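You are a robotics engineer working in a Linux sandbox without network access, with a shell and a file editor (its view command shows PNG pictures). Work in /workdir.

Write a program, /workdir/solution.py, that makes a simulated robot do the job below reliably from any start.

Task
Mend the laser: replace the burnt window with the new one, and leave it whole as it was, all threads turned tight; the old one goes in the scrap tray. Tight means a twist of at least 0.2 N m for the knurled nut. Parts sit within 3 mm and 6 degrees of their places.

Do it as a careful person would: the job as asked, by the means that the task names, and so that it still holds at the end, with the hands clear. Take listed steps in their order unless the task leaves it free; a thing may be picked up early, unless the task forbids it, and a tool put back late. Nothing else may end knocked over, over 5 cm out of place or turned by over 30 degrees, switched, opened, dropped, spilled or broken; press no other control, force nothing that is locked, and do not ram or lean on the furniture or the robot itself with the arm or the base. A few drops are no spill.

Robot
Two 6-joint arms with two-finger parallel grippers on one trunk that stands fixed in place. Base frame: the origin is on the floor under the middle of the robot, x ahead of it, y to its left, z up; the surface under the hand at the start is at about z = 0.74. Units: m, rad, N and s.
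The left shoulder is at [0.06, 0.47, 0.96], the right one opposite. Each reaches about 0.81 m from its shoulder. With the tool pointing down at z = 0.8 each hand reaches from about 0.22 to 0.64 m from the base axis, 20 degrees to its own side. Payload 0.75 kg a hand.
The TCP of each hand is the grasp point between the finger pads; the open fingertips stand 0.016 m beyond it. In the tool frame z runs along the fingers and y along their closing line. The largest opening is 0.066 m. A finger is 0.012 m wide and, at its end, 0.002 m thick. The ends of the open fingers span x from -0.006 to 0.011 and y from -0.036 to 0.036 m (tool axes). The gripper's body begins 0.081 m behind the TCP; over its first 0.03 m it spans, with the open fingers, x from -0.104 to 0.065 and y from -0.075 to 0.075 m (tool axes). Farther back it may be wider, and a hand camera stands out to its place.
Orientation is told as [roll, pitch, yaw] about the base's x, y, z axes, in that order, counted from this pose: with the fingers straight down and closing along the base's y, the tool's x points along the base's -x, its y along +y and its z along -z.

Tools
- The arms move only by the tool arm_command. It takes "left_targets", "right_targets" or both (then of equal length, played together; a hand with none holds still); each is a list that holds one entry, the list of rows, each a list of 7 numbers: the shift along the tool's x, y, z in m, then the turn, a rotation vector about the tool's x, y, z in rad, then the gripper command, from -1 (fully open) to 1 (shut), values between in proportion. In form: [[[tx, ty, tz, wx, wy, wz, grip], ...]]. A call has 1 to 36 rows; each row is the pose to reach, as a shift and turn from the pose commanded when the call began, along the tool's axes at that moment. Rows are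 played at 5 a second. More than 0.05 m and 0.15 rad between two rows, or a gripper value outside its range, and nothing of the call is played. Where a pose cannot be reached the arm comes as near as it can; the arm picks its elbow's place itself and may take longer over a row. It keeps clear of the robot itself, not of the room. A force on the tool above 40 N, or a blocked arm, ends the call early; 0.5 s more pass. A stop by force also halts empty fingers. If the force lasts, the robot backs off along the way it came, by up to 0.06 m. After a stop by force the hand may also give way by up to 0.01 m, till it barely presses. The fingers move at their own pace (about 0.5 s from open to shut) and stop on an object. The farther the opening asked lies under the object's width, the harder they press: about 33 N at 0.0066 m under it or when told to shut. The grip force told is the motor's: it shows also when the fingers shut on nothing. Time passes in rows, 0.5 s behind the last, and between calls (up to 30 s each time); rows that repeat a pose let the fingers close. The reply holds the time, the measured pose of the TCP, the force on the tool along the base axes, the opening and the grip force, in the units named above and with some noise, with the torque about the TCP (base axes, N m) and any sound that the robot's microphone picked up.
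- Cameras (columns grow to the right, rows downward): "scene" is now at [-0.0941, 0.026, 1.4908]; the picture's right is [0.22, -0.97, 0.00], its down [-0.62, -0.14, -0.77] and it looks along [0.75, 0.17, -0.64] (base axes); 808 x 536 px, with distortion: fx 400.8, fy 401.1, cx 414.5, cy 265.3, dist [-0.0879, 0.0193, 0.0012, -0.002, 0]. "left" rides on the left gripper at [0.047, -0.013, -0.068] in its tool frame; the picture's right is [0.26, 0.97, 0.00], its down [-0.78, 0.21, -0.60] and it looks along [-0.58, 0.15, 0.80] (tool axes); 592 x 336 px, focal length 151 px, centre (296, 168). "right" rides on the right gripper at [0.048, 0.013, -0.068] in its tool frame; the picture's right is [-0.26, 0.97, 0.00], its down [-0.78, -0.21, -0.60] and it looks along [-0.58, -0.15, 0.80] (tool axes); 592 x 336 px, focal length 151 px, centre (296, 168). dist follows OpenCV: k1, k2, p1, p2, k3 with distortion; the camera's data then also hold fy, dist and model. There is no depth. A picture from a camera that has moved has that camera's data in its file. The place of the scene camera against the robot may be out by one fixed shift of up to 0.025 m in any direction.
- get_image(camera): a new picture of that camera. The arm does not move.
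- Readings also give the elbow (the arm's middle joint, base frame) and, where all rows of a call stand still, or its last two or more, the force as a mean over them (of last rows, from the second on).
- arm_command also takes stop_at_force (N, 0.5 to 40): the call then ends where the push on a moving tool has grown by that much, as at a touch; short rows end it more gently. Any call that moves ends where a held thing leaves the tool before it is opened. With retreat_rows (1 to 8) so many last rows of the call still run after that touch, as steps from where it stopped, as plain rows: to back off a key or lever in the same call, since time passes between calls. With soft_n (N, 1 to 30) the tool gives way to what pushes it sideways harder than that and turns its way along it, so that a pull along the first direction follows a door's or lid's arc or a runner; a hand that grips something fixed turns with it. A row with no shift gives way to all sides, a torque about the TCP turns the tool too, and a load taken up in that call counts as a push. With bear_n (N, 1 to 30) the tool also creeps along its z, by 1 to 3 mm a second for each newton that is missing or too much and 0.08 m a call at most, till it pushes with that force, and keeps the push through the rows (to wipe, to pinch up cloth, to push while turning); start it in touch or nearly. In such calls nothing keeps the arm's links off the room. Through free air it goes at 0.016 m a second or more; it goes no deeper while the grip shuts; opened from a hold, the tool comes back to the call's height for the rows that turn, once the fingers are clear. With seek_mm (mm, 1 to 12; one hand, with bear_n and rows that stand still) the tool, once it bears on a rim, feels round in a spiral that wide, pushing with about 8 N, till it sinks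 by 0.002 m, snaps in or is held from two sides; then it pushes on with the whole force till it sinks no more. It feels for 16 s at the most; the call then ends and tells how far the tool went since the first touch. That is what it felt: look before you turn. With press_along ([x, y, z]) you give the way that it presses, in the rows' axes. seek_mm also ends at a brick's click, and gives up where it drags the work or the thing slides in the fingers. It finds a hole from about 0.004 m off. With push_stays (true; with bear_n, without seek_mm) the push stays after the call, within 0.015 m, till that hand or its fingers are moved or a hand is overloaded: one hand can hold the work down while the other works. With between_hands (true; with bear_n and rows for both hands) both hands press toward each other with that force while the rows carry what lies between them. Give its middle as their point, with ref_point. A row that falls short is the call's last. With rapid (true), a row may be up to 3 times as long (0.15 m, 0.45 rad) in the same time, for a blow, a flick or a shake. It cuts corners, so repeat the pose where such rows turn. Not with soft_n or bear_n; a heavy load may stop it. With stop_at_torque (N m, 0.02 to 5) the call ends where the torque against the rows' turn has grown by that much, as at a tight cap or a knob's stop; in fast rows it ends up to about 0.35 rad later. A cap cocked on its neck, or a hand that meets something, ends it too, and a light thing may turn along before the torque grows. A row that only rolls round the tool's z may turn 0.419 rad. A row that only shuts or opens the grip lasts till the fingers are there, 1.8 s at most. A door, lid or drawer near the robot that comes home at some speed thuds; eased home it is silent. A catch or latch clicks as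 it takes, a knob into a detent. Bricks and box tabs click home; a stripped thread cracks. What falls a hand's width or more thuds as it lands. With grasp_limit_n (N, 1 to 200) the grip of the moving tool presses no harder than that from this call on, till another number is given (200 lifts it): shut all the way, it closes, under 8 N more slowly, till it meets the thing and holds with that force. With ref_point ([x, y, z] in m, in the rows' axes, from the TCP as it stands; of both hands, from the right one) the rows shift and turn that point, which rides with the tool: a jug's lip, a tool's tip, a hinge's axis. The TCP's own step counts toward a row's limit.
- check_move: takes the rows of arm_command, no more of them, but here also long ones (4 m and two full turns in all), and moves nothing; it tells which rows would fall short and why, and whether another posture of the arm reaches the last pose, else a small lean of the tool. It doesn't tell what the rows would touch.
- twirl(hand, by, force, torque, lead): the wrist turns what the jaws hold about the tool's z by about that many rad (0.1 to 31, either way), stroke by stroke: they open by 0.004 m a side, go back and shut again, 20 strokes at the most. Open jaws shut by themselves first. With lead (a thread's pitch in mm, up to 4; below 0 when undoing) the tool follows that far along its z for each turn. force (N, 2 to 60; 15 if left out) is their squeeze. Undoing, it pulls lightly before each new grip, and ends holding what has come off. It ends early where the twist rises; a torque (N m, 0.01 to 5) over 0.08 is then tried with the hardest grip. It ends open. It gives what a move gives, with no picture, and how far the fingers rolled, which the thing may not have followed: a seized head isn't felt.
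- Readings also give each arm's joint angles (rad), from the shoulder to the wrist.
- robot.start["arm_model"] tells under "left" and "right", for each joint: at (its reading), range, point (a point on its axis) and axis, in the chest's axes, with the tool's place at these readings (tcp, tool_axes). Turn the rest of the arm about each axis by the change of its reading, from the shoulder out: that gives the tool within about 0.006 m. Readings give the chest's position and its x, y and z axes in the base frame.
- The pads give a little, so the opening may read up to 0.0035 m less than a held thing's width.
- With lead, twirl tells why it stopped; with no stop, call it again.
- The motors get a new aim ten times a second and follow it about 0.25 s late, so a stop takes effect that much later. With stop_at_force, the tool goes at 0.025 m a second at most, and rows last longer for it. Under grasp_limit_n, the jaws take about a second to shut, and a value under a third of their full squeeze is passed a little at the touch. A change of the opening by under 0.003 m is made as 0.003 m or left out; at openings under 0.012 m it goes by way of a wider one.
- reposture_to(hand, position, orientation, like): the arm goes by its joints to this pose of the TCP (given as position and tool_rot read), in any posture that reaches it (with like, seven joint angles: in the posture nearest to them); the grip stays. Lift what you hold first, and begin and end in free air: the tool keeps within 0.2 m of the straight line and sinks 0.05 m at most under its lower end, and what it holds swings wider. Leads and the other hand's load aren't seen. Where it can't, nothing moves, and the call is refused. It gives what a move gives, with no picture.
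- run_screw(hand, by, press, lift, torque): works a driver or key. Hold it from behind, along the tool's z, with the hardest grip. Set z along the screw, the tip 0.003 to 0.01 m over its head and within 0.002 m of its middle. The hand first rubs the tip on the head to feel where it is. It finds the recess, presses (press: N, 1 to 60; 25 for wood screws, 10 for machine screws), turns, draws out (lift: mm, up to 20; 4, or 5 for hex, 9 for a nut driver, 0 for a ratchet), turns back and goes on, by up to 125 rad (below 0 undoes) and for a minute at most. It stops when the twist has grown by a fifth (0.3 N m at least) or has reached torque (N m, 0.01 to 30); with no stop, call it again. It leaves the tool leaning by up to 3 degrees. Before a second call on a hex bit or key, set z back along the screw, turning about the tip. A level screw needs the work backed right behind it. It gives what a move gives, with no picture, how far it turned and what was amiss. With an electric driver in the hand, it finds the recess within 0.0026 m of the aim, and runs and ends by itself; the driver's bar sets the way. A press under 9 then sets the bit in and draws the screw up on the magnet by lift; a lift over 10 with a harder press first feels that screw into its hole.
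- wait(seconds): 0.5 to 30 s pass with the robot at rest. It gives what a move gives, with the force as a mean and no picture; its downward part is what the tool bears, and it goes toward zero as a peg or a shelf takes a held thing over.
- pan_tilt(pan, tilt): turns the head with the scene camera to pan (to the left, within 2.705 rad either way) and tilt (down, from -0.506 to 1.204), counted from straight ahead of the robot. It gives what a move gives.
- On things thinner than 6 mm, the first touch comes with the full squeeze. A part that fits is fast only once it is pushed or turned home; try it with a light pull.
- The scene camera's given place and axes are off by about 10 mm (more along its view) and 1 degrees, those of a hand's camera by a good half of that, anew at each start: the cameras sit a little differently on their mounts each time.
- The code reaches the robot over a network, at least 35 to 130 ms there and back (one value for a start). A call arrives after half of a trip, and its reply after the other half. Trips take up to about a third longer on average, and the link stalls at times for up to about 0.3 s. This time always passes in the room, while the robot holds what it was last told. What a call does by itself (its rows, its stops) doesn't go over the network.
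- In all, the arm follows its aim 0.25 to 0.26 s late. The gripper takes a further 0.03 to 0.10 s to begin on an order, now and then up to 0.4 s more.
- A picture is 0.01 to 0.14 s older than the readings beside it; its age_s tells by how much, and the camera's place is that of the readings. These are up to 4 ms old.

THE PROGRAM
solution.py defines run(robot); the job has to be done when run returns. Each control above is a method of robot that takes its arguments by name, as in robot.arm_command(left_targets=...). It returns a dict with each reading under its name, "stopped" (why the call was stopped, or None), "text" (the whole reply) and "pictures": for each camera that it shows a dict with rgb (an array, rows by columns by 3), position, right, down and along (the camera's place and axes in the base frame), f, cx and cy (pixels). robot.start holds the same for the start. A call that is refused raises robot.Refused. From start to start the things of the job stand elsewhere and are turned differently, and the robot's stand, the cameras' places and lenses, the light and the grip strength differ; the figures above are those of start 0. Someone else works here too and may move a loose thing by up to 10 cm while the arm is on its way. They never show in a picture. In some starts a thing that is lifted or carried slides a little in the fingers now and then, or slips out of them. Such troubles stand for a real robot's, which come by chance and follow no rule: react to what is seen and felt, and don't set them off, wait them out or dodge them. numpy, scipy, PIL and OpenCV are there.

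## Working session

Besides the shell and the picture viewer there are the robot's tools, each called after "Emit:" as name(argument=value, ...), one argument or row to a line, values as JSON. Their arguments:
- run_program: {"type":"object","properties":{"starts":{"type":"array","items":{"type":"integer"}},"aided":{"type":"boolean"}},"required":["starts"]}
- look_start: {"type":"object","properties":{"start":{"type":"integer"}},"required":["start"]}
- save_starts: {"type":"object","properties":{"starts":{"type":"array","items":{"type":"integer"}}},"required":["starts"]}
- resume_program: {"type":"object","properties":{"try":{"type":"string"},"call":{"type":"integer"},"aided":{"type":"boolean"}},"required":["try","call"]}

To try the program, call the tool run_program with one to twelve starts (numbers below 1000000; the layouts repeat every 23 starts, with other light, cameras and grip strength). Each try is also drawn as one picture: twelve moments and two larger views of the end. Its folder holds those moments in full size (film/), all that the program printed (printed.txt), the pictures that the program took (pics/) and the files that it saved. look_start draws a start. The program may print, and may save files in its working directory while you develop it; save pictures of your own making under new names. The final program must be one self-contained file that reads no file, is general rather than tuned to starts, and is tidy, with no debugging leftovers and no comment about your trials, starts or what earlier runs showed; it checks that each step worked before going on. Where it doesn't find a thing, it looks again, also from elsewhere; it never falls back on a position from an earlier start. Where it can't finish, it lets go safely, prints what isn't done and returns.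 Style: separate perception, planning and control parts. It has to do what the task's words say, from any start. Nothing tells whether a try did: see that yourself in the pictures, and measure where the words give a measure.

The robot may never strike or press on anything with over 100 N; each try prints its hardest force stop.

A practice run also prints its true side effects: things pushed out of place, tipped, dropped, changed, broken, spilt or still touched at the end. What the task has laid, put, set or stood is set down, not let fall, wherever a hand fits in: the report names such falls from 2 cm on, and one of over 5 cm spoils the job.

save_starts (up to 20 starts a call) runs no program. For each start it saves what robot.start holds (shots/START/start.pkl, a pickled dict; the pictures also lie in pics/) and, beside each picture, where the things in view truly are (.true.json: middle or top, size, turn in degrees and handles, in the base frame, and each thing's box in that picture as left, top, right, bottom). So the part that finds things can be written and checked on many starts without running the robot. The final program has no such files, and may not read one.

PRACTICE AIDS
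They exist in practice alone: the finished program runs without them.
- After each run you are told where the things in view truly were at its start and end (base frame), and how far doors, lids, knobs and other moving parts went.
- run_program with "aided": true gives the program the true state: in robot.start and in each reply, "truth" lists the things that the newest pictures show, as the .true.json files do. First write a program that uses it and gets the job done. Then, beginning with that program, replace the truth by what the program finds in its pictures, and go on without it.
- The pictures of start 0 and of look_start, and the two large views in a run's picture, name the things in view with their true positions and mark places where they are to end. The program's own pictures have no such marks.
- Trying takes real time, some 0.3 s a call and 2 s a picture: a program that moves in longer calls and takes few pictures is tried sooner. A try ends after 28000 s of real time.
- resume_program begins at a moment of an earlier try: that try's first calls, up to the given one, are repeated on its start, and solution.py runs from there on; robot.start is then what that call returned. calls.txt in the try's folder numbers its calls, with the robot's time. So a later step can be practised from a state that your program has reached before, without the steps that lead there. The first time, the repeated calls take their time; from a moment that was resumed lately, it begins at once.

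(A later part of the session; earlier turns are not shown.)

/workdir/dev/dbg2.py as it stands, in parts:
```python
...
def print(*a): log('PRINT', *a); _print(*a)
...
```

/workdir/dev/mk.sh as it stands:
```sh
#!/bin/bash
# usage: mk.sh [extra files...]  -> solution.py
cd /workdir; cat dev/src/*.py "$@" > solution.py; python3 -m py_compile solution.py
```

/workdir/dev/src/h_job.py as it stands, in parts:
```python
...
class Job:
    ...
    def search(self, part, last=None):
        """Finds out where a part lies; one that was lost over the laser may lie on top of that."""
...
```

```bash
cd /workdir; f=$(grep -l "twist True .* 0.33" runs/0{55,56,58,60,62}_start*/log.txt); echo $f; grep -B24 -A12 "twist True .* 0.33" $f | cut -c1-200; grep -l "twist False" runs/0{55,56,58,60,62}_start*/log.txt
```

```text
runs/056_start375/log.txt
  settle True 0 [-0.2 -0.1 -0.8] [-0.4 -0.1  0.6] st 0.579
#617 t1114 arm l 2r [0. 0. 0.] g1.00  p[443.3  52.  882.8] r[-0.1 -4.3 37.6] F[-4.8  7.1  0. ] T[-44. -26. -10.] w24.5 gf33.0  
#618 t1118 arm l 16r [ 0.1 -0.  -0. ] g1.00 {'stop_at_torque': 0.15} p[443.   51.7 882.6] r[   0.3    4.2 -139.3] F[ 1.6 -3.7  2.2] T[  1. -10.   5.] w24.5 gf33.3  
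#619 t1119 arm l 2r [ 0. -0.  0.] g-0.15  p[443.4  51.  882.4] r[   0.5    4.1 -140. ] F[  9.6 -11.9   3.2] T[31. 18.  6.] w38.4 gf0.1  
#620 t1121 arm l 8r [ 0.1 -0.  -0. ] g-0.15  p[443.7  51.1 882.9] r[-0.2 -4.3 36.8] F[-15.   17.   -3.7] T[-26. -23.  -3.] w38.4 gf0.0  
  settle True 0 [-0.1 -0.2 -1.6] [-0.4 -0.2  0.9] st 0.579
#621 t1122 arm l 2r [0. 0. 0.] g1.00  p[443.3  51.6 882.9] r[-0.1 -4.2 37.2] F[  8.2 -10.7   6.7] T[19.  5. -2.] w24.7 gf32.9  
#622 t1126 arm l 16r [ 0.1 -0.  -0. ] g1.00 {'stop_at_torque': 0.15} p[443.5  52.1 882.6] r[   0.3    4.1 -139.3] F[ 2.5 -2.3  2.5] T[16.  3.  8.] w24.5 gf33.1  
#623 t1127 arm l 2r [ 0. -0.  0.] g-0.15  p[443.5  51.7 882.6] r[   0.3    4.  -139.9] F[-0.9  0.4  0.5] T[24.  9.  3.] w37.6 gf0.0  
#624 t1129 arm l 8r [ 0.1 -0.  -0. ] g-0.15  p[444.   51.9 882.6] r[-0.1 -4.2 36.8] F[ 3.6 -4.4  2.1] T[29. 14.  2.] w37.6 gf0.1  
  settle True 0 [-0.4 -1.  -1.8] [-0.4 -0.3  0.9] st 0.579
#625 t1130 arm l 2r [0. 0. 0.] g1.00  p[443.6  52.2 882.4] r[-0.1 -4.1 37.2] F[ 4.9 -7.   4.1] T[21. -1. -7.] w24.7 gf32.7  
#626 t1134 arm l 16r [ 0.1 -0.  -0. ] g1.00 {'stop_at_torque': 0.15} p[443.4  51.9 882.2] r[   0.     4.2 -139.4] F[ 2.2 -3.3  3.8] T[12. -7.  7.] w24.7 gf33.1  
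#627 t1136 arm l 2r [ 0. -0.  0.] g-0.15  p[444.2  50.8 881.2] r[   0.4    4.1 -139.8] F[-0.7  0.8 -0.2] T[  1. -10.   2.] w37.6 gf0.1  
#628 t1138 arm l 8r [ 0.1 -0.  -0. ] g-0.15  p[444.1  51.3 879.2] r[-0.1 -4.3 37.2] F[ 13.4 -14.2   2.3] T[24. 23.  1.] w37.6 gf0.1  
  settle True 0 [-0.5 -0.4  1.1] [-0.5 -0.2  0.4] st 0.579
#629 t1139 arm l 2r [0. 0. 0.] g1.00  p[443.5  52.1 879. ] r[ 0.1 -4.2 37.5] F[ 7.  -7.4  3.2] T[ -2. -21.  -5.] w24.7 gf32.8  
#630 t1141 arm l 16r [ 0.1 -0.  -0. ] g1.00 {'stop_at_torque': 0.15} p[443.3  52.1 879. ] r[ 2.4 -3.4  4.2] F[-5.7  7.9 -1.2] T[-29. -13. -28.] w24.7 gf32.8 stopped in row 4 (left hand): the torque gr
#631 t1142 arm l 1r [-0. -0.  0.] g1.00  p[443.4  52.2 879. ] r[ 2.4 -3.4  3.9] F[ 6.1 -7.4  2.9] T[13. 18. 33.] w24.7 gf32.9  
#632 t1142 arm l 1r [-0. -0.  0.] g1.00  p[443.4  52.2 879. ] r[ 2.6 -3.3  1.2] F[ 10.1 -12.4   4. ] T[33. 22. 40.] w24.7 gf33.0  
#633 t1143 arm l 1r [-0. -0.  0.] g1.00  p[443.4  52.2 878.9] r[ 2.7 -3.2 -1.5] F[ 11.3 -14.5   3.8] T[24. 24. 38.] w24.7 gf32.5  
#634 t1144 arm l 1r [-0. -0.  0.] g1.00  p[443.5  52.2 878.9] r[ 2.8 -3.  -4.3] F[ 12.1 -13.7   4.8] T[12. 23. 42.] w24.7 gf33.1  
#635 t1145 arm l 1r [-0. -0.  0.] g1.00  p[443.8  52.2 878.9] r[ 2.9 -2.9 -7.1] F[ 11.5 -14.3   4.9] T[17. 25. 40.] w24.7 gf33.0  
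#636 t1146 arm l 1r [-0. -0.  0.] g1.00  p[444.   52.1 878.9] r[  3.   -2.8 -10.1] F[ 11.1 -13.8   4.1] T[17. 24. 35.] w24.7 gf33.4  
  twist True 6 0.33
#637 t1147 arm l 2r [0. 0. 0.] g-0.52  p[444.   52.2 878.9] r[  3.1  -2.8 -11.4] F[ 0.7 -1.5  0.1] T[-16.  -6.   1.] w49.6 gf0.0  
#638 t1149 arm l 8r [ -3.7   0.5 -41.1] g-0.52  p[443.7  51.9 903.9] r[  3.4  -2.5 -11.7] F[-4.9  5.1 -7.8] T[-28. -18.   0.] w49.6 gf0.1  
#639 image left
   fit 0.65 442 [0.3 0.2 0.2] [ 0.1 -0.9  0.4]
  sight True twist [-2.4  3.4  4.6] offset [-1.   0.8  2.8]
   fit 0.78 101 [-0.3  0.  -0. ] [-0.1  1.2 -0.5]
= tighten left done in 62
#640 t1150 arm l 1r [0. 0. 0.] g-0.52  p[443.7  51.8 904.7] r[  3.4  -2.5 -11.7] F[-3.4  4.2 -6.7] T[-30. -17.  -2.] w49.6 gf0.1  
== STEP screw the right nut tight t=1150 real=1027
#641 t1152 arm l 2r [ -1.3   2.8 -32.1] g-0.52  p[442.7  52.1 938.6] r[  3.3  -2.7 -12.3] F[-5.5  7.2 -7.8] T[-18. -25.   3.] w49.6 gf0.0  
#642 t1154 arm l 10r [ 13.6  16.1 -59.9] g-0.52  p[ 430.    66.9 1004.1] r[  2.6  -3.3 -12.6] F[ 2.  -2.2 -2.6] T[-11. -22.   6.] w49.6 gf0.0  
#643 t1156 arm l 6r [-2.4 -8.2 66.7] g-0.52  p[436.   61.4 939.4] r[  2.6  -3.3 -12.4] F[ 14.7 -16.4   5.2] T[27. 20.  0.] w49.6 gf0.0  
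runs/055_start359/log.txt
runs/058_start385/log.txt
runs/060_start389/log.txt
runs/060_start396/log.txt
runs/062_start405/log.txt
```

```bash
cd /workdir; for r in 055_start359 058_start385 060_start389 060_start396 062_start405; do echo "## $r"; n=$(grep -n "twist False" runs/$r/log.txt | head -1 | cut -d: -f1); awk -v a=$((n-12)) -v b=$((n+22)) 'NR>=a && NR<=b' runs/$r/log.txt | python3 -c "
import sys,re
out=[]
for l in sys.stdin:
    m=re.search(r' (\d+)r .* r\[(.*?)\].*T\[(.*?)\] w',l)
    if m and 'g1.00' in l: out.append(('STROKE' if m[1]=='16' else '')+('!' if 'stopped' in l else '')+m[2].split()[-1].split('-')[-1][:3]+':'+re.findall(r'-?\d+',m[3])[-1])
    elif 'twist ' in l and 'sight' not in l or l.startswith('='): out.append('\n'+l.strip()+'\n')
print(' '.join(out))"; done
```

```text
## 055_start359
STROKE125:4 51.:0 STROKE!12.:-27 13.:30 15.:28 18.:36 21.:29 24.:27 27.:23 
twist False 6 0.23
 52.:5 STROKE!49.:-35 49.:40 47.:55 
twist True 2 0.55
 
= tighten left done in 65
 
== STEP screw the right nut tight t=1075 real=874

## 058_start385
139:1 STROKE!94.:-27 93.:29 91.:29 88.:36 85.:31 82.:23 79.:22 
twist False 6 0.22
 139:1 STROKE!136:-26 135:36 133:40 130:45 
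twist True 3 0.45
 
= tighten right done in 72
 
== STEP leave the burnt window in the scrap tray t=1335 real=1238

## 060_start389
54.:-3 STROKE!10.:-24 10.:27 7.2:28 4.8:29 2.:33 0.7:36 3.6:34 6.6:29 
twist False 7 0.30
 55.:-5 STROKE!52.:-23 52.:29 49.:31 46.:35 44.:43 
twist True 4 0.44
 
= tighten left done in 68
 
== STEP screw the right nut tight t=1051 real=828

## 060_start396
56.:3 STROKE!9.5:-22 9.2:25 6.2:27 3.8:27 1.:34 1.7:33 4.9:31 8.1:28 
twist False 7 0.29
 57.:9 STROKE!41.:-40 41.:34 39.:47 
twist True 2 0.46
 
= tighten left done in 69
 
== STEP screw the right nut tight t=1142 real=861

## 062_start405
STROKE126:12 50.:6 STROKE!11.:-27 11.:29 8.8:35 5.7:31 2.9:34 0.1:29 3.3:21 
twist False 6 0.21
 50.:-1 STROKE!47.:-43 47.:21 45.:49 
twist True 2 0.50
 
= tighten left done in 69
 
== STEP screw the right nut tight t=1361 real=1178
```

```bash
cd /workdir; dev/mk.sh dev/dbg.py runs/062_start407/state07_376.py dev/dbg2.py
```

```text
(no output)
```

Emit:
resume_program(
  try="062_start407",
  call=376,
)

```text
start 407: the program ran to its end; ended at 1467 s after 429 calls; force stops 0; side effects: none; picture: runs/063_start407/film.png
truly, at the start (base frame, m): new window middle [0.306, -0.217, 0.746], turned -38.0 degrees; air jet block middle [0.443, 0.01, 0.84], turned -90.0 degrees; copper nozzle middle [0.443, 0.01, 0.865], turned -90.0 degrees; knurled nut middle [0.443, 0.058, 0.868], turned -90.0 degrees; knurled nut middle [0.443, -0.038, 0.868], turned -90.0 degrees; burnt window middle [0.443, 0.01, 0.826], turned -90.0 degrees; scrap tray top [0.448, 0.28, 0.744], turned -90.0 degrees; clean pad middle [0.428, -0.24, 0.742], turned -90.0 degrees; scrap tray middle [0.448, 0.28, 0.755], turned -90.0 degrees
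truly, at the end (base frame, m): new window middle [0.444, 0.009, 0.826], turned -90.0 degrees; air jet block middle [0.444, 0.009, 0.84], turned -90.0 degrees; copper nozzle middle [0.444, 0.009, 0.865], turned -90.0 degrees; knurled nut middle [0.443, 0.058, 0.868], turned 28.0 degrees; knurled nut middle [0.443, -0.038, 0.868], turned 11.0 degrees; burnt window middle [0.451, 0.284, 0.75], turned -88.0 degrees; scrap tray top [0.448, 0.28, 0.744], turned -90.0 degrees; scrap tray middle [0.448, 0.28, 0.755], turned -90.0 degrees; clean pad middle [0.428, -0.24, 0.742], turned -90.0 degrees
Could not yet put the burnt window into the scrap tray: resumed.
The laser is mended, and the burnt window lies in the scrap tray.
```

```bash
cd /workdir; dev/mk.sh; python3 - <<'E'
import ast,re,collections
src=open('/workdir/solution.py').read(); t=ast.parse(src)
words=collections.Counter(re.findall(r'[A-Za-z_]\w*',re.sub(r'""".*?"""|#.*','',src,flags=re.S*0)))
defs=set()
for n in ast.walk(t):
    if isinstance(n,(ast.FunctionDef,ast.ClassDef)): defs.add(n.name)
    if isinstance(n,ast.Name) and isinstance(n.ctx,ast.Store): defs.add(n.id)
    if isinstance(n,ast.Attribute) and isinstance(n.ctx,ast.Store): defs.add(n.attr)
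    if isinstance(n,ast.arg): defs.add(n.arg)
    if isinstance(n,ast.alias): defs.add(n.asname or n.name)
loads=collections.Counter()
for n in ast.walk(t):
    if isinstance(n,ast.Name) and isinstance(n.ctx,ast.Load): loads[n.id]+=1
    if isinstance(n,ast.Attribute) and isinstance(n.ctx,ast.Load): loads[n.attr]+=1
print('never loaded',sorted(d for d in defs if not loads[d]))
for f in ast.walk(t):
    if isinstance(f,ast.FunctionDef):
        st={n.id for n in ast.walk(f) if isinstance(n,ast.Name) and isinstance(n.ctx,ast.Store)}|{a.arg for a in ast.walk(f.args) if isinstance(a,ast.arg)}
        ld={n.id for n in ast.walk(f) if isinstance(n,ast.Name) and isinstance(n.ctx,ast.Load)}
        u=st-ld-{'_','self'}
        if u: print(f.name,u)
L=src.split('\n'); print(len(L)); print(collections.Counter(min(len(l)//5*5,140) for l in L if len(l)>100))
E
awk 'length>120 {print FILENAME":"FNR": "length}' dev/src/*.py | wc -l
```

```text
never loaded ['_', 'spread']
marks {'eye'}
marks {'eye'}
marks {'eye'}
swollen {'margin'}
hides {'eye'}
2457
Counter({100: 45, 105: 37, 110: 34, 115: 23, 120: 13, 125: 5, 130: 2})
17
```

```bash
cd /workdir; awk 'length>120 {print FILENAME":"FNR": "$0}' dev/src/*.py; grep -n "spread" dev/src/*.py dev/dbg*.py
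```

```text
dev/src/c_view.py:23:         self.tone = np.dstack([cv2.GaussianBlur(np.sqrt(0.6 * light + 0.01), (0, 0), 0.6), 1.5 * (b - r) / (b + r + 0.25)])
dev/src/d_survey.py:118:     """How well a loose part shows near T with at least so many marks, and its pose; the axes of doubt are level ones."""
dev/src/d_survey.py:166:         fits = [fit_loose(view, kind, pose((*guess[:2, 3], ground)) @ A, [0.03, 0.03, 0.15, 4 * MM, 4 * MM, 3 * MM], 4, 40)
dev/src/d_survey.py:212:     return [(guess, 0.1) for guess in fresh] + [suspect[1:] for suspect in sorted(found, key=lambda suspect: suspect[0])]
dev/src/e_plan.py:222:         if carry(arm.as_read(T), PALM)[:, 0].min() < low[0] or (palm[:, 1:] < low[1:]).any() or (palm > high - margin).any():
dev/src/e_plan.py:244:         """The tool's possible poses in the frame of a part that lies at P, the easiest first; none that failed twice."""
dev/src/e_plan.py:246:         options = nut_grips(P, sign * np.pi / 2) if part.kind is NUT else plate_grips(part.kind, sign * np.sign(P[1, 1]))
dev/src/e_plan.py:270:         return all(self.hand_fits(arm, part, shifted(T, share * shift), self.PRESS_OPENING, 4 * MM) for share in (0, 0.5, 1))
dev/src/e_plan.py:286:         """Ways to draw a plate aside with the fingertips on its top: the tool's pose and its shift, the shortest first."""
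dev/src/e_plan.py:300:         """Grips that take a nut anyhow, for where the fingers cannot take it squarely; those with the most room first."""
dev/src/g_hand.py:219:         if clearance(bench.solids(part), approach(T, opening)) < 0 or moved and not bench.hand_fits(arm, part, T, opening, 0):
dev/src/h_job.py:15:         self.steps += [(f"take off the {part.name}", self.take_off, part) for part in (*bench.nuts, bench.nozzle, bench.block)]
dev/src/h_job.py:17:         self.steps += [(f"put on the {part.name}", self.put_on, part) for part in (bench.new, bench.block, bench.nozzle)]
dev/src/h_job.py:69:         places = [last[:2, 3], (0.26, 0.15), (0.26, -0.15), (x + 0.07, y - 0.12), (x + 0.07, y + 0.13), (0.4, 0.42), (0.4, -0.42)]
dev/src/h_job.py:79:             fits += [(score, bench.supported(T)) for score, T in fit_fallen(view, part, guess, bench.laser, bench.flats(part))
dev/src/h_job.py:134:         """A hand that can get at a part at P, and its grip: the nearer hand, unless the other can turn a nut farther."""
dev/src/h_job.py:246:         if self.holder(part) or not self.bench.in_tray(part) or part.fell and len(part.tried) < 3 and self.any_grip(part, part.pose):
dev/src/b_model.py:82:# The marks of a nut spread evenly, and its bore, to tell which way up it lies.
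dev/src/b_model.py:148:    """Points spread over both fingers."""
dev/src/c_view.py:114:        self.spread = self.doubt
dev/src/c_view.py:119:            self.change, self.score, self.count, self.spread = best
```

```bash
cd /workdir; cat dev/mk.sh; wc -l dev/src/*.py; awk 'length>120 {print FILENAME": "FNR": "length}' dev/src/*.py; cat dev/src/a_geom.py dev/src/b_model.py
```

```text
#!/bin/bash
# usage: mk.sh [extra files...]  -> solution.py
cd /workdir; cat dev/src/*.py "$@" > solution.py; python3 -m py_compile solution.py
   243 dev/src/a_geom.py
   165 dev/src/b_model.py
   210 dev/src/c_view.py
   282 dev/src/d_survey.py
   133 dev/src/e_chain.py
   348 dev/src/e_plan.py
   201 dev/src/f_arm.py
   559 dev/src/g_hand.py
   315 dev/src/h_job.py
  2456 total
dev/src/c_view.py: 23: 123
dev/src/d_survey.py: 118: 121
dev/src/d_survey.py: 166: 123
dev/src/d_survey.py: 212: 121
dev/src/e_plan.py: 222: 125
dev/src/e_plan.py: 244: 121
dev/src/e_plan.py: 246: 121
dev/src/e_plan.py: 270: 125
dev/src/e_plan.py: 286: 123
dev/src/e_plan.py: 300: 122
dev/src/g_hand.py: 219: 126
dev/src/h_job.py: 15: 127
dev/src/h_job.py: 17: 121
dev/src/h_job.py: 69: 130
dev/src/h_job.py: 79: 126
dev/src/h_job.py: 134: 121
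dev/src/h_job.py: 246: 133
"""Replaces the burnt window of the laser.

The nuts, the nozzle and the air jet block come off and are parked on the
table, the burnt window goes into the scrap tray, and the laser is put together
again on the new window. The file holds, in this order: geometry, the shapes of
the things, perception, planning, control and the job itself.
"""

import itertools
from collections import namedtuple
from contextlib import suppress
from functools import lru_cache

import cv2
import numpy as np
from scipy.spatial import ConvexHull
from scipy.spatial.transform import Rotation

MM = 0.001
DEG = np.pi / 180
UP = np.array([0.0, 0.0, 1.0])
TOOL_DOWN = np.diag([-1.0, 1.0, -1.0])
HALF_TURN = np.diag([-1.0, -1.0, 1.0, 1.0])


class Trouble(Exception):
    """A step did not work out."""


class Blocked(Trouble):
    """An arm was stopped on its way."""


class Slipped(Trouble):
    """The held thing has left the fingers."""


# ======================================================================
# Geometry
# ======================================================================

def turn(vector):
    return Rotation.from_rotvec(vector).as_matrix()


def turn_of(matrix):
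    return Rotation.from_matrix(matrix).as_rotvec()


def pose(place=(0, 0, 0), axes=np.eye(3)):
    out = np.eye(4)
    out[:3, :3], out[:3, 3] = axes, place
    return out


def level_pose(place, yaw=0.0):
    return pose(place, turn(UP * yaw))


def inverse(T):
    return np.linalg.inv(T)


def carry(T, points):
    return np.asarray(points, float) @ T[:3, :3].T + T[:3, 3]


def shifted(T, by):
    return pose(T[:3, 3] + by, T[:3, :3])


def backed(T, by):
    """A tool's pose drawn back along its own axis."""
    return shifted(T, -by * T[:3, 2])


def gap(T, goal):
    """The shift and the turn that lead from one pose to another."""
    return goal[:3, 3] - T[:3, 3], turn_of(goal[:3, :3] @ T[:3, :3].T)


def nearest_turn(matrix):
    u, _, v = np.linalg.svd(matrix)
    return u @ v


def yaw_of(T):
    return np.arctan2(T[1, 0] - T[0, 1], T[0, 0] + T[1, 1])


def tilt_of(T):
    return np.arccos(np.clip(T[2, 2], -1, 1))


def unit(vector):
    return np.asarray(vector, float) / max(np.linalg.norm(vector), 1e-12)


def wrap(angle, period=2 * np.pi):
    return (angle + period / 2) % period - period / 2


def ramp(value, start, end):
    return np.clip((value - start) / (end - start), 0, 1)


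def grid(*axes):
    return np.array(list(itertools.product(*axes)), float)


def apart(T, other):
    """The level distance between two poses."""
    return np.linalg.norm(T[:2, 3] - other[:2, 3])


def line_marks(start, end, count):
    """Points along a straight edge, with their tangents."""
    start, end = np.array(start, float), np.array(end, float)
    share = (np.arange(count) + 0.5) / count
    return start + share[:, None] * (end - start), np.tile(unit(end - start), (count, 1))


def ring_marks(centre, radius, count):
    """Points around a level circle, with their tangents."""
    angle = (np.arange(count) + 0.5) * 2 * np.pi / count
    cos, sin = np.cos(angle), np.sin(angle)
    return np.array(centre) + radius * np.c_[cos, sin, 0 * cos], np.c_[-sin, cos, 0 * cos]


class Hull:
    """A convex solid that hides what lies behind it; margin swells it."""

    def __init__(self, corners, margin):
        self.corners = corners
        self.planes = np.unique(ConvexHull(corners).equations.round(7), axis=0)
        self.planes[:, 3] -= margin

    def marks(self, eye):
        return []

    def swollen(self, margin):
        return Hull(self.corners, margin)

    def clearance(self, points):
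        return (points @ self.planes[:, :3].T + self.planes[:, 3]).max(axis=1).min()

    def hides(self, eye, points):
        rate = (points - eye) @ self.planes[:, :3].T
        rate = np.where(abs(rate) < 1e-12, 1e-12, rate)
        cut = -(self.planes[:, :3] @ eye + self.planes[:, 3]) / rate
        enter = np.where(rate < 0, cut, 0).max(axis=1)
        leave = np.where(rate > 0, cut, 1).min(axis=1)
        return np.maximum(enter, 0) < np.minimum(leave, 1)


class Box(Hull):
    """A box about the z axis, with so many marks on its x, y and z edges."""

    def __init__(self, half_x, half_y, low, high, counts=(12, 26, 3)):
        corners = grid((-half_x, half_x), (-half_y, half_y), (low, high))
        super().__init__(corners, -0.3 * MM)
        self.edges = [line_marks(corners[i], corners[i + bit], count)
                      for bit, count in zip((4, 2, 1), counts) for i in range(8)
                      if count and not i & bit]

    def marks(self, eye):
        return self.edges


class Cone:
    """An upright cylinder or cut cone, with so many marks on its lower rim, upper rim and flanks."""

    def __init__(self, centre, low, high, radius, top_radius=None, counts=(28, 28, 6)):
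        self.centre, self.low, self.high = np.array(centre, float), low, high
        self.radius, self.top_radius = radius, top_radius or radius
        self.slope = (self.top_radius - radius) / (high - low)
        self.counts = counts

    def swollen(self, margin):
        return Cone(self.centre, self.low - margin, self.high + margin, self.radius + margin, self.top_radius + margin)

    def marks(self, eye):
        out = [ring_marks((*self.centre, self.low), self.radius, self.counts[0]),
               ring_marks((*self.centre, self.high), self.top_radius, self.counts[1])]
        away = eye[:2] - self.centre
        cos = (self.radius + self.slope * (eye[2] - self.low)) / max(np.linalg.norm(away), 1e-6)
        if abs(cos) < 1:
            for angle in np.arctan2(away[1], away[0]) + np.arccos(cos) * np.array([-1, 1]):
                way = np.array([np.cos(angle), np.sin(angle)])
                out.append(line_marks((*self.centre + self.radius * way, self.low),
                                      (*self.centre + self.top_radius * way, self.high),
                                      self.counts[2]))
        return out

    def hides(self, eye, points):
        skin = 0.3 * MM
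        ray = points - eye
        rise = np.where(abs(ray[:, 2]) < 1e-9, 1e-9, ray[:, 2])
        ends = np.sort(np.clip((np.array([[self.low + skin], [self.high - skin]]) - eye[2]) / rise, 0, 1), 0)
        radius = self.radius - skin + self.slope * (eye[2] - self.low)
        away = eye[:2] - self.centre
        a = (ray[:, :2] ** 2).sum(axis=1) - (self.slope * rise) ** 2
        b = ray[:, :2] @ away - radius * self.slope * rise
        at = np.vstack([ends, np.clip(-b / np.maximum(a, 1e-12), *ends)])
        inside = (a * at ** 2 + 2 * b * at + away @ away - radius ** 2).min(axis=0) < 0
        return inside & (ends[1] > ends[0])


class Drawing:
    """Edges on a surface: holes, labels."""

    def __init__(self, *edges):
        self.edges = list(edges)

    def marks(self, eye):
        return self.edges

    def swollen(self, margin):
        return self

    def hides(self, eye, points):
        return np.zeros(len(points), bool)


def swollen(things, margin):
    return [([solid.swollen(margin) for solid in shape], T) for shape, T in things]


def hidden(things, eye, points):
    """Which points lie behind one of the (shape, pose) pairs."""
    clear = np.ones(len(points), bool)
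    for shape, T in things:
        back = inverse(T)
        for solid in shape:
            clear[clear] = ~solid.hides(carry(back, eye), carry(back, points[clear]))
    return ~clear


def clearance(things, points):
    """About how far the points keep from the hulls of (shape, pose) pairs."""
    return min(solid.clearance(carry(inverse(T), points)) for shape, T in things for solid in shape)


# ======================================================================
# What the things look like. Each has its origin in the middle of its
# underside, z up and y along its length.
# ======================================================================

TABLE_Z, PLATFORM_X = 0.74, 0.168
STUD_Y, STUD_TOP = 48 * MM, 126 * MM
THREAD_START = 121 * MM
BODY_TOP, LASER_TOP = 80 * MM, 147 * MM
PLATE_X, PLATE_Y = 22 * MM, 60 * MM
NUT_NECK, NUT_HEIGHT, NUT_RADIUS = 13 * MM, 25.6 * MM, 12.7 * MM
BASE_HALF, BASE_TOP = (49.2 * MM, 84.2 * MM), 9.6 * MM
TRAY_FLOOR = 4 * MM
FITTING_Y, FITTING_Z = 68.5 * MM, -7.4 * MM


def plate_shape(thickness, *extras):
    holes = [ring_marks((0, y, thickness), 4 * MM, 10) for y in (-STUD_Y, STUD_Y)]
    return [Box(PLATE_X, PLATE_Y, 0, thickness), Drawing(*holes), *extras]


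def body_shape():
    label = np.array([(-25.5, -43.4, 43.4), (-25.5, 43.4, 43.4), (-25.5, 43.4, 69.8), (-25.5, -43.4, 69.8)]) * MM
    shape = [Box(*BASE_HALF, 0, BASE_TOP, (24, 36, 0)),
             Box(25.4 * MM, 60.3 * MM, BASE_TOP, BODY_TOP, (12, 26, 12)),
             Box(35.3 * MM, 44.4 * MM, BASE_TOP, 35.6 * MM, (14, 14, 3)),
             Drawing(*[line_marks(label[i - 1], label[i], (5, 20)[i % 2]) for i in range(4)])]
    shape += [Cone((x * 38.2 * MM, y * 75 * MM), BASE_TOP, 14.8 * MM, 4.2 * MM, counts=(8, 8, 1))
              for x in (-1, 1) for y in (-1, 1)]
    for y in (-STUD_Y, STUD_Y):
        shape += [Cone((0, y), BODY_TOP, STUD_TOP - 1.5 * MM, 3 * MM, counts=(6, 6, 10)),
                  Cone((0, y), STUD_TOP - 1.5 * MM, STUD_TOP, 3 * MM, 1.8 * MM, counts=(6, 6, 1))]
    return shape


PLATFORM = ([Hull(grid((-0.3, PLATFORM_X), (-0.6, 0.6), (0.5, 0.86)), 0)], np.eye(4))
BODY = body_shape()
STUD_END = [Cone((0, 0), 0, 9.5 * MM, 3 * MM, counts=(10, 10, 8)),
            Cone((0, 0), 9.5 * MM, 11 * MM, 3 * MM, 1.8 * MM, counts=(1, 14, 1))]
BODY_BULK = BODY[:3] + [Hull(grid((-4 * MM, 4 * MM), (y - 4 * MM, y + 4 * MM), (BODY_TOP, STUD_TOP)), 0)
                        for y in (-STUD_Y, STUD_Y)]


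# How well colours match; they come as redness, blueness and brightness against the table.
def red(colours):
    return ramp(colours[..., 0] + colours[..., 1], 0.4, 0.7) * ramp(colours[..., 0], 0.3, 0.5)


def copper(colours):
    return ramp(colours[..., 0], 0.1, 0.25) * ramp(colours[..., 1], -0.03, -0.15)


def brass(colours):
    return ramp(colours[..., 0], 0.38, 0.28) * ramp(colours[..., 1], -0.35, -0.55)


def blue(colours):
    return ramp(colours[..., 1] - colours[..., 0], 0.45, 0.8)


def glassy(colours):
    return ramp(colours[..., 0], -0.15, -0.22)


def grey(colours):
    steel = ramp(colours[..., 1] - colours[..., 0], 0.08, 0.17) * ramp(colours[..., 2], -1.4, -0.9)
    return steel * (1 - blue(colours)) * (1 - glassy(colours))


def bare(colours):
    return (abs(colours[..., 0]) < 0.09) & (abs(colours[..., 1]) < 0.09)


# bulk: hulls that enclose it; half: half the outline; level: the height at which its colour is looked
# for; width: what the fingers read on it; tips: how far over its underside the fingertips hold it.
Kind = namedtuple("Kind", "shape bulk colour half height level mass width tips")
NUT = Kind([Cone((0, 0), 0, NUT_NECK, 6.7 * MM, counts=(20, 1, 4)),
            Cone((0, 0), NUT_NECK, 24.9 * MM, NUT_RADIUS, counts=(24, 40, 4)),
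            Cone((0, 0), 24.9 * MM, NUT_HEIGHT, NUT_RADIUS, 12 * MM, counts=(1, 40, 1))],
           [Box(NUT_RADIUS, NUT_RADIUS, 0, NUT_HEIGHT)],
           grey, (NUT_RADIUS, NUT_RADIUS), NUT_HEIGHT, 19 * MM, 0.05, 24.3 * MM, 12 * MM)
# The marks of a nut spread evenly, and its bore, to tell which way up it lies.
FALLEN_NUT = [Cone((0, 0), 0, NUT_NECK, 6.7 * MM, counts=(16, 10, 6)), Cone((0, 0), NUT_NECK, 25.3 * MM, NUT_RADIUS),
              Drawing(ring_marks((0, 0, 0), 2.8 * MM, 10))]
NOZZLE = Kind(plate_shape(7.2 * MM, Cone((0, 0), 7.2 * MM, 35.2 * MM, 16 * MM, 6.7 * MM)),
              [Box(PLATE_X, PLATE_Y, 0, 7.2 * MM), Box(16 * MM, 16 * MM, 0, 35.2 * MM)],
              copper, (PLATE_X, PLATE_Y), 35.2 * MM, 5 * MM, 0.5, 43.5 * MM, 2.5 * MM)
BLOCK = Kind(plate_shape(14.8 * MM, Drawing(ring_marks((0, 0, 14.8 * MM), 13 * MM, 16))),
             [Box(PLATE_X, PLATE_Y + 11 * MM, 0, 14.8 * MM)],
             grey, (PLATE_X, PLATE_Y), 14.8 * MM, 8 * MM, 0.25, 43.5 * MM, 4.5 * MM)
WINDOW = Kind(plate_shape(13 * MM, Drawing(ring_marks((0, 0, 13 * MM), 14.5 * MM, 16))),
              [Box(PLATE_X, PLATE_Y, 0, 13 * MM)],
              blue, (PLATE_X, PLATE_Y), 13 * MM, 7 * MM, 0.2, 43.5 * MM, 5 * MM)
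TRAY = Kind([Box(57 * MM, 87 * MM, 0, 30 * MM, (20, 30, 0))],
            [Hull(grid(xs, ys, (0, 30)) * MM, 0) for side in (-1, 1)
             for xs, ys in (((50 * side, 57 * side), (-87, 87)), ((-57, 57), (80 * side, 87 * side)))],
            red, (57 * MM, 87 * MM), 30 * MM, 15 * MM, 0, 0, 0)
# The tilt at which a nut rests on the rims of its neck and its head.
PROPPED = 1.13
NUT_CORNERS = np.vstack([ring_marks((0, 0, z), radius, 24)[0] for z, radius in
                         ((0, 6.7 * MM), (NUT_NECK, NUT_RADIUS), (NUT_HEIGHT, NUT_RADIUS))])


def thickness(kind):
    return kind.shape[0].corners[:, 2].max()


def lowest(kind, T):
    """The height of the lowest point of a part."""
    return carry(T, kind.shape[0].corners if kind is not NUT else NUT_CORNERS)[:, 2].min()


def upright(T):
    return T[2, 2] > 0.9


def on_edge(T):
    return abs(T[2, 0]) > 0.8


def resting(kind, spin):
    """The pose of a part that is turned by spin and rests on z = 0, its middle over the origin."""
    T = pose(axes=turn(spin))
    return shifted(T, (*-kind.level * T[:2, 2], -lowest(kind, T)))


# A finger in the tool frame, y counted outward from its pad: the two corners
# of its end, then points on its far edge and on its back.
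FINGER = np.array([(8.3, 0.5, 16.5), (-1.3, 0.1, 15.3), (-25.6, 6.7, -51.8), (18.7, 25.8, -37.9)]) * MM
FINGER_BLADE = np.vstack([FINGER, np.array([(18.7, 2, -37.9), (-25.6, 30, -51.8)]) * MM])
FINGER_ROOT = np.array([(x, y, z) for y in (3, 31) for x, z in
                        ((16, -30), (25, -36), (25, -50), (5, -85), (-30, -85), (-27, -52))]) * MM
FINGERTIP = np.array([3.5, 0, 16]) * MM
# The near face of the gripper's body: its rail, the bracket that crosses it, and the camera.
LENS = np.array([47, 0, -68]) * MM
PALM = np.vstack([grid(np.linspace(-28, 28, 7), np.linspace(-75, 75, 19), [-81]) * MM,
                  grid(np.linspace(-104, 65, 22), np.linspace(-28, 28, 7), [-81]) * MM,
                  grid((-10, 10), (-25, 0, 25), [0]) * MM + LENS])


def finger_shape(opening):
    return [Hull((part + (0, opening / 2, 0)) * (1, side, 1), 1.2 * MM)
            for part in (FINGER_BLADE, FINGER_ROOT) for side in (-1, 1)]


@lru_cache(maxsize=None)
def finger_points(opening):
    """Points spread over both fingers."""
    pairs = np.array([pair for part in (FINGER_BLADE, FINGER_ROOT) for pair in itertools.combinations(part, 2)])
    points = np.vstack([pairs[:, 0] + share * (pairs[:, 1] - pairs[:, 0]) for share in np.linspace(0, 1, 6)])
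    return np.vstack([(points + (0, opening / 2, 0)) * (1, side, 1) for side in (-1, 1)])


def finger_marks(opening):
    """Marks on the fingers' outline; the tangents run with the dark side on one hand."""
    edges = []
    for side in (-1, 1):
        corner = (FINGER + (0, opening / 2, 0)) * (1, side, 1)
        for i, j, count, begin, end in ((0, 1, 5, 0.2, 0.8), (1, 2, 24, 0.04, 0.9), (3, 0, 16, 0.3, 0.95)):
            run = corner[j] - corner[i]
            points, tangents = line_marks(corner[i] + begin * run, corner[i] + end * run, count)
            edges.append((points, tangents * side))
    return [np.vstack(part) for part in zip(*edges)]
```

```bash
cd /workdir; cat dev/src/c_view.py
```

```text
# ======================================================================
# Perception: fitting shapes to the edges in a picture
# ======================================================================

def camera_pose(picture):
    return pose(picture["position"], nearest_turn(np.array([picture["right"], picture["down"], picture["along"]]).T))


class View:
    """One picture, the pose of its camera and the things known to block its sight."""

    def __init__(self, picture, camera, screens=()):
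        self.rgb = np.asarray(picture["rgb"])
        self.camera, self.screens = camera, list(screens)
        self.focal = np.array([picture["f"], picture.get("fy", picture["f"])], float)
        self.centre = np.array([picture["cx"], picture["cy"]]) - 0.5
        self.warp = np.array(picture.get("dist", np.zeros(5)), float)
        self.size = np.array(self.rgb.shape[1::-1])
        level = max(np.percentile(self.rgb[::4, ::4].mean(axis=2), 80), 30.0)
        light = self.rgb.astype(np.float32) / np.float32(level)
        r, _, b = cv2.split(cv2.GaussianBlur(light, (0, 0), 1.0))
        # Edges are looked for in the three colours and in the hue, which parts steel from shadow.
        self.tone = np.dstack([cv2.GaussianBlur(np.sqrt(0.6 * light + 0.01), (0, 0), 0.6), 1.5 * (b - r) / (b + r + 0.25)])
        self._ridges = None

    def correct(self, motion):
        """Moves the camera, and the screens that ride with it."""
        self.camera = motion @ self.camera
        self.screens = [(shape, motion @ T) for shape, T in self.screens]

    def pixels(self, points):
        """Where points of the camera frame show."""
        flat = points[..., :2] / np.maximum(points[..., 2:], 1e-4)
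        if self.warp.any():
            k1, k2, p1, p2, k3 = self.warp
            x, y = np.clip(flat[..., 0], -3, 3), np.clip(flat[..., 1], -3, 3)
            r2 = x * x + y * y
            swell = 1 + r2 * (k1 + r2 * (k2 + r2 * k3))
            flat = np.stack([x * swell + 2 * p1 * x * y + p2 * (r2 + 2 * x * x),
                             y * swell + p1 * (r2 + 2 * y * y) + 2 * p2 * x * y], -1)
        return flat * self.focal + self.centre

    def project(self, points):
        return self.pixels(carry(inverse(self.camera), points))

    def normals(self, points, tangents):
        run = self.pixels(points + 1e-5 * tangents) - self.pixels(points)
        run /= np.linalg.norm(run, axis=-1, keepdims=True) + 1e-15
        return np.stack([-run[..., 1], run[..., 0]], -1)

    def shows(self, points, screens=()):
        """Which points are in the picture and behind nothing."""
        local = carry(inverse(self.camera), points)
        at = self.pixels(local)
        clear = (local[:, 2] > 0.01) & (at > 3).all(axis=1) & (at < self.size - 4).all(axis=1)
        clear[clear] = ~hidden(self.screens + list(screens), self.camera[:3, 3], points[clear])
        return clear

    def marks(self, things):
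        """The edge points of (shape, pose) pairs that can be seen, with their tangents."""
        points, tangents = [], []
        for shape, T in things:
            eye = carry(inverse(T), self.camera[:3, 3])
            for edge in (edge for solid in shape for edge in solid.marks(eye)):
                points.append(carry(T, edge[0]))
                tangents.append(edge[1] @ T[:3, :3].T)
        points, tangents = np.vstack(points), np.vstack(tangents)
        clear = self.shows(points, things)
        return points[clear], tangents[clear]

    def edges_across(self, at, normals, reach, rising=False):
        """Offsets and strengths of the edges along each normal; rising keeps dark-to-light ones."""
        steps = np.arange(-reach - 0.5, reach + 0.6, 0.5)
        along = np.c_[-normals[:, 1], normals[:, 0]]
        profile = 0
        for side in (-1, 0, 1):
            grid = (at[:, None] + steps[:, None] * normals[:, None] + side * along[:, None]).astype(np.float32)
            profile = profile + cv2.remap(self.tone, grid[..., 0], grid[..., 1], cv2.INTER_LINEAR,
                                          borderMode=cv2.BORDER_REPLICATE)
        slope = (profile[:, 2:] - profile[:, :-2]) / 3
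        slope = slope[..., :3].mean(axis=2) if rising else np.linalg.norm(slope, axis=2)
        before, peak, after = slope[:, :-2], slope[:, 1:-1], slope[:, 2:]
        found = (peak > before) & (peak >= after) & (peak > 0.015)
        offset = steps[2:-2] + 0.25 * (before - after) / np.minimum(before - 2 * peak + after, -1e-9)
        return np.where(found, offset, 1e3), np.where(found, np.minimum(peak / 0.06, 1), 0)

    def ridges(self):
        """Blurred edge strength for eight directions of the normal."""
        if self._ridges is None:
            dx, dy = (cv2.Sobel(self.tone, cv2.CV_32F, *order, scale=1 / 8) for order in ((1, 0), (0, 1)))
            xx, xy, yy = (dx * dx).sum(axis=2), (dx * dy).sum(axis=2), (dy * dy).sum(axis=2)
            strength = np.clip((np.sqrt(xx + yy) - 0.012) / 0.04, 0, 1)
            angle = np.arctan2(2 * xy, xx - yy) / 2
            self._ridges = np.array([cv2.GaussianBlur(strength * np.cos(angle - k * np.pi / 8) ** 16, (0, 0), 2.0)
                                     for k in range(8)])
        return self._ridges


class Fit:
    """Slides a rigid group of things until its edges lie on those of a view.

    The group turns about and shifts along the axes of pivot; doubt holds the
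    standard deviations of those three turns and three shifts. Afterwards
    motion is the correction found, score the share of marks that met an edge
    and count the number of marks in sight.
    """

    NOISE_PX = 2.0

    def __init__(self, view, things, pivot, doubt, tries=4):
        self.view, self.things, self.pivot = view, things, pivot
        self.doubt = np.array(doubt, float)
        self.motion, self.score, self.count = np.eye(4), 0.0, 0
        self.spread = self.doubt
        trials = [self._refine(start, (2.5, 1.8, 1.2)) for start in self._starts(tries)]
        trials = [trial for trial in trials if trial]
        best = trials and self._refine(max(trials, key=self._merit)[0], (1.2, 0.9, 0.8))
        if best:
            self.change, self.score, self.count, self.spread = best
            self.motion = self._motion(self.change)

    def _motion(self, change):
        return self.pivot @ pose(change[3:], turn(change[:3])) @ inverse(self.pivot)

    def _merit(self, trial):
        return trial[1] - 0.004 * ((trial[0] / self.doubt) ** 2).sum()

    def _marks(self, change):
        motion = self._motion(change)
        return self.view.marks([(shape, motion @ T) for shape, T in self.things])

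    def _starts(self, tries):
        """The prior guess, and the best distinct ones of many guesses around it."""
        starts = [np.zeros(6)]
        points, tangents = self._marks(starts[0])
        if tries < 2 or len(points) < 12:
            return starts
        view, dice = self.view, np.random.default_rng(1)
        few = dice.permutation(len(points))[:160]
        to_camera = inverse(view.camera)
        normals = view.normals(carry(to_camera, points[few]), tangents[few] @ to_camera[:3, :3].T)
        layer = np.round(np.arctan2(normals[:, 1], normals[:, 0]) * 8 / np.pi).astype(int) % 8
        local = carry(inverse(self.pivot), points[few])
        guesses = dice.normal(size=(400 * tries, 6)) * self.doubt * 1.2
        for narrowing in (0.35, 0.15, 0):
            moved = local @ turn(guesses[:, :3]).transpose(0, 2, 1) + guesses[:, None, 3:]
            at = view.pixels(carry(to_camera @ self.pivot, moved))
            cell = np.clip(np.round(at), 0, view.size - 1).astype(int)
            merit = view.ridges()[layer, cell[..., 1], cell[..., 0]].mean(axis=1)
            order = np.argsort(0.001 * ((guesses / self.doubt) ** 2).sum(axis=1) - merit)
            if narrowing:
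                kept = guesses[order[:10 * tries]]
                spawn = np.repeat(kept, 20, axis=0)
                guesses = np.vstack([kept, spawn + dice.normal(size=spawn.shape) * self.doubt * narrowing])
        chosen = []
        for i in order[:40 * tries]:
            if len(chosen) < tries and all(np.linalg.norm(at[i] - at[j], axis=1).mean() > 2.5 for j in chosen):
                chosen.append(i)
        return starts + list(guesses[chosen])

    def _edges(self, at, normals, reach):
        return self.view.edges_across(at, normals, reach)

    def _refine(self, change, widths):
        view, to_camera = self.view, inverse(self.view.camera)
        axes = to_camera[:3, :3] @ self.pivot[:3, :3]
        prior = np.diag(self.doubt ** -2.0)
        for width in widths:
            points, tangents = self._marks(change)
            if len(points) < 12:
                return None
            points = carry(to_camera, points)
            normals = view.normals(points, tangents @ to_camera[:3, :3].T)
            offset, strength = self._edges(view.pixels(points), normals, np.ceil(2.5 * width + 1))
            depth = points[:, 2:]
            pull = view.focal[0] / depth * np.c_[normals, -(normals * points[:, :2]).sum(axis=1)[:, None] / depth]
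            lever = points - carry(to_camera @ self.pivot, change[3:])
            slopes = np.c_[np.cross(lever, pull) @ axes, pull @ axes]
            step = np.zeros(6)
            for _ in range(4):
                miss = offset - (slopes @ step)[:, None]
                vote = strength * np.exp(-0.5 * (miss / width) ** 2)
                total = vote.sum(axis=1)
                weighted = slopes.T * (total / (total + 0.2) / self.NOISE_PX ** 2)
                stiffness = weighted @ slopes + prior
                mean_miss = (vote * miss).sum(axis=1) / (total + 1e-9)
                step += np.linalg.solve(stiffness, weighted @ mean_miss - prior @ (change + step))
            change = change + step
        return change, vote.max(axis=1).mean(), len(points), np.sqrt(np.diag(np.linalg.inv(stiffness)))


class FingerFit(Fit):
    """Fits the outline of the dark fingers, with the tool frame as the world."""

    NOISE_PX = 1.0

    def __init__(self, view, opening, doubt):
        self.outline = finger_marks(opening)
        super().__init__(view, [], view.camera, doubt, tries=6)

    def _marks(self, change):
        motion = self._motion(change)
        points, tangents = carry(motion, self.outline[0]), self.outline[1] @ motion[:3, :3].T
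        clear = self.view.shows(points)
        return points[clear], tangents[clear]

    def _edges(self, at, normals, reach):
        return self.view.edges_across(at, normals, reach, rising=True)
```

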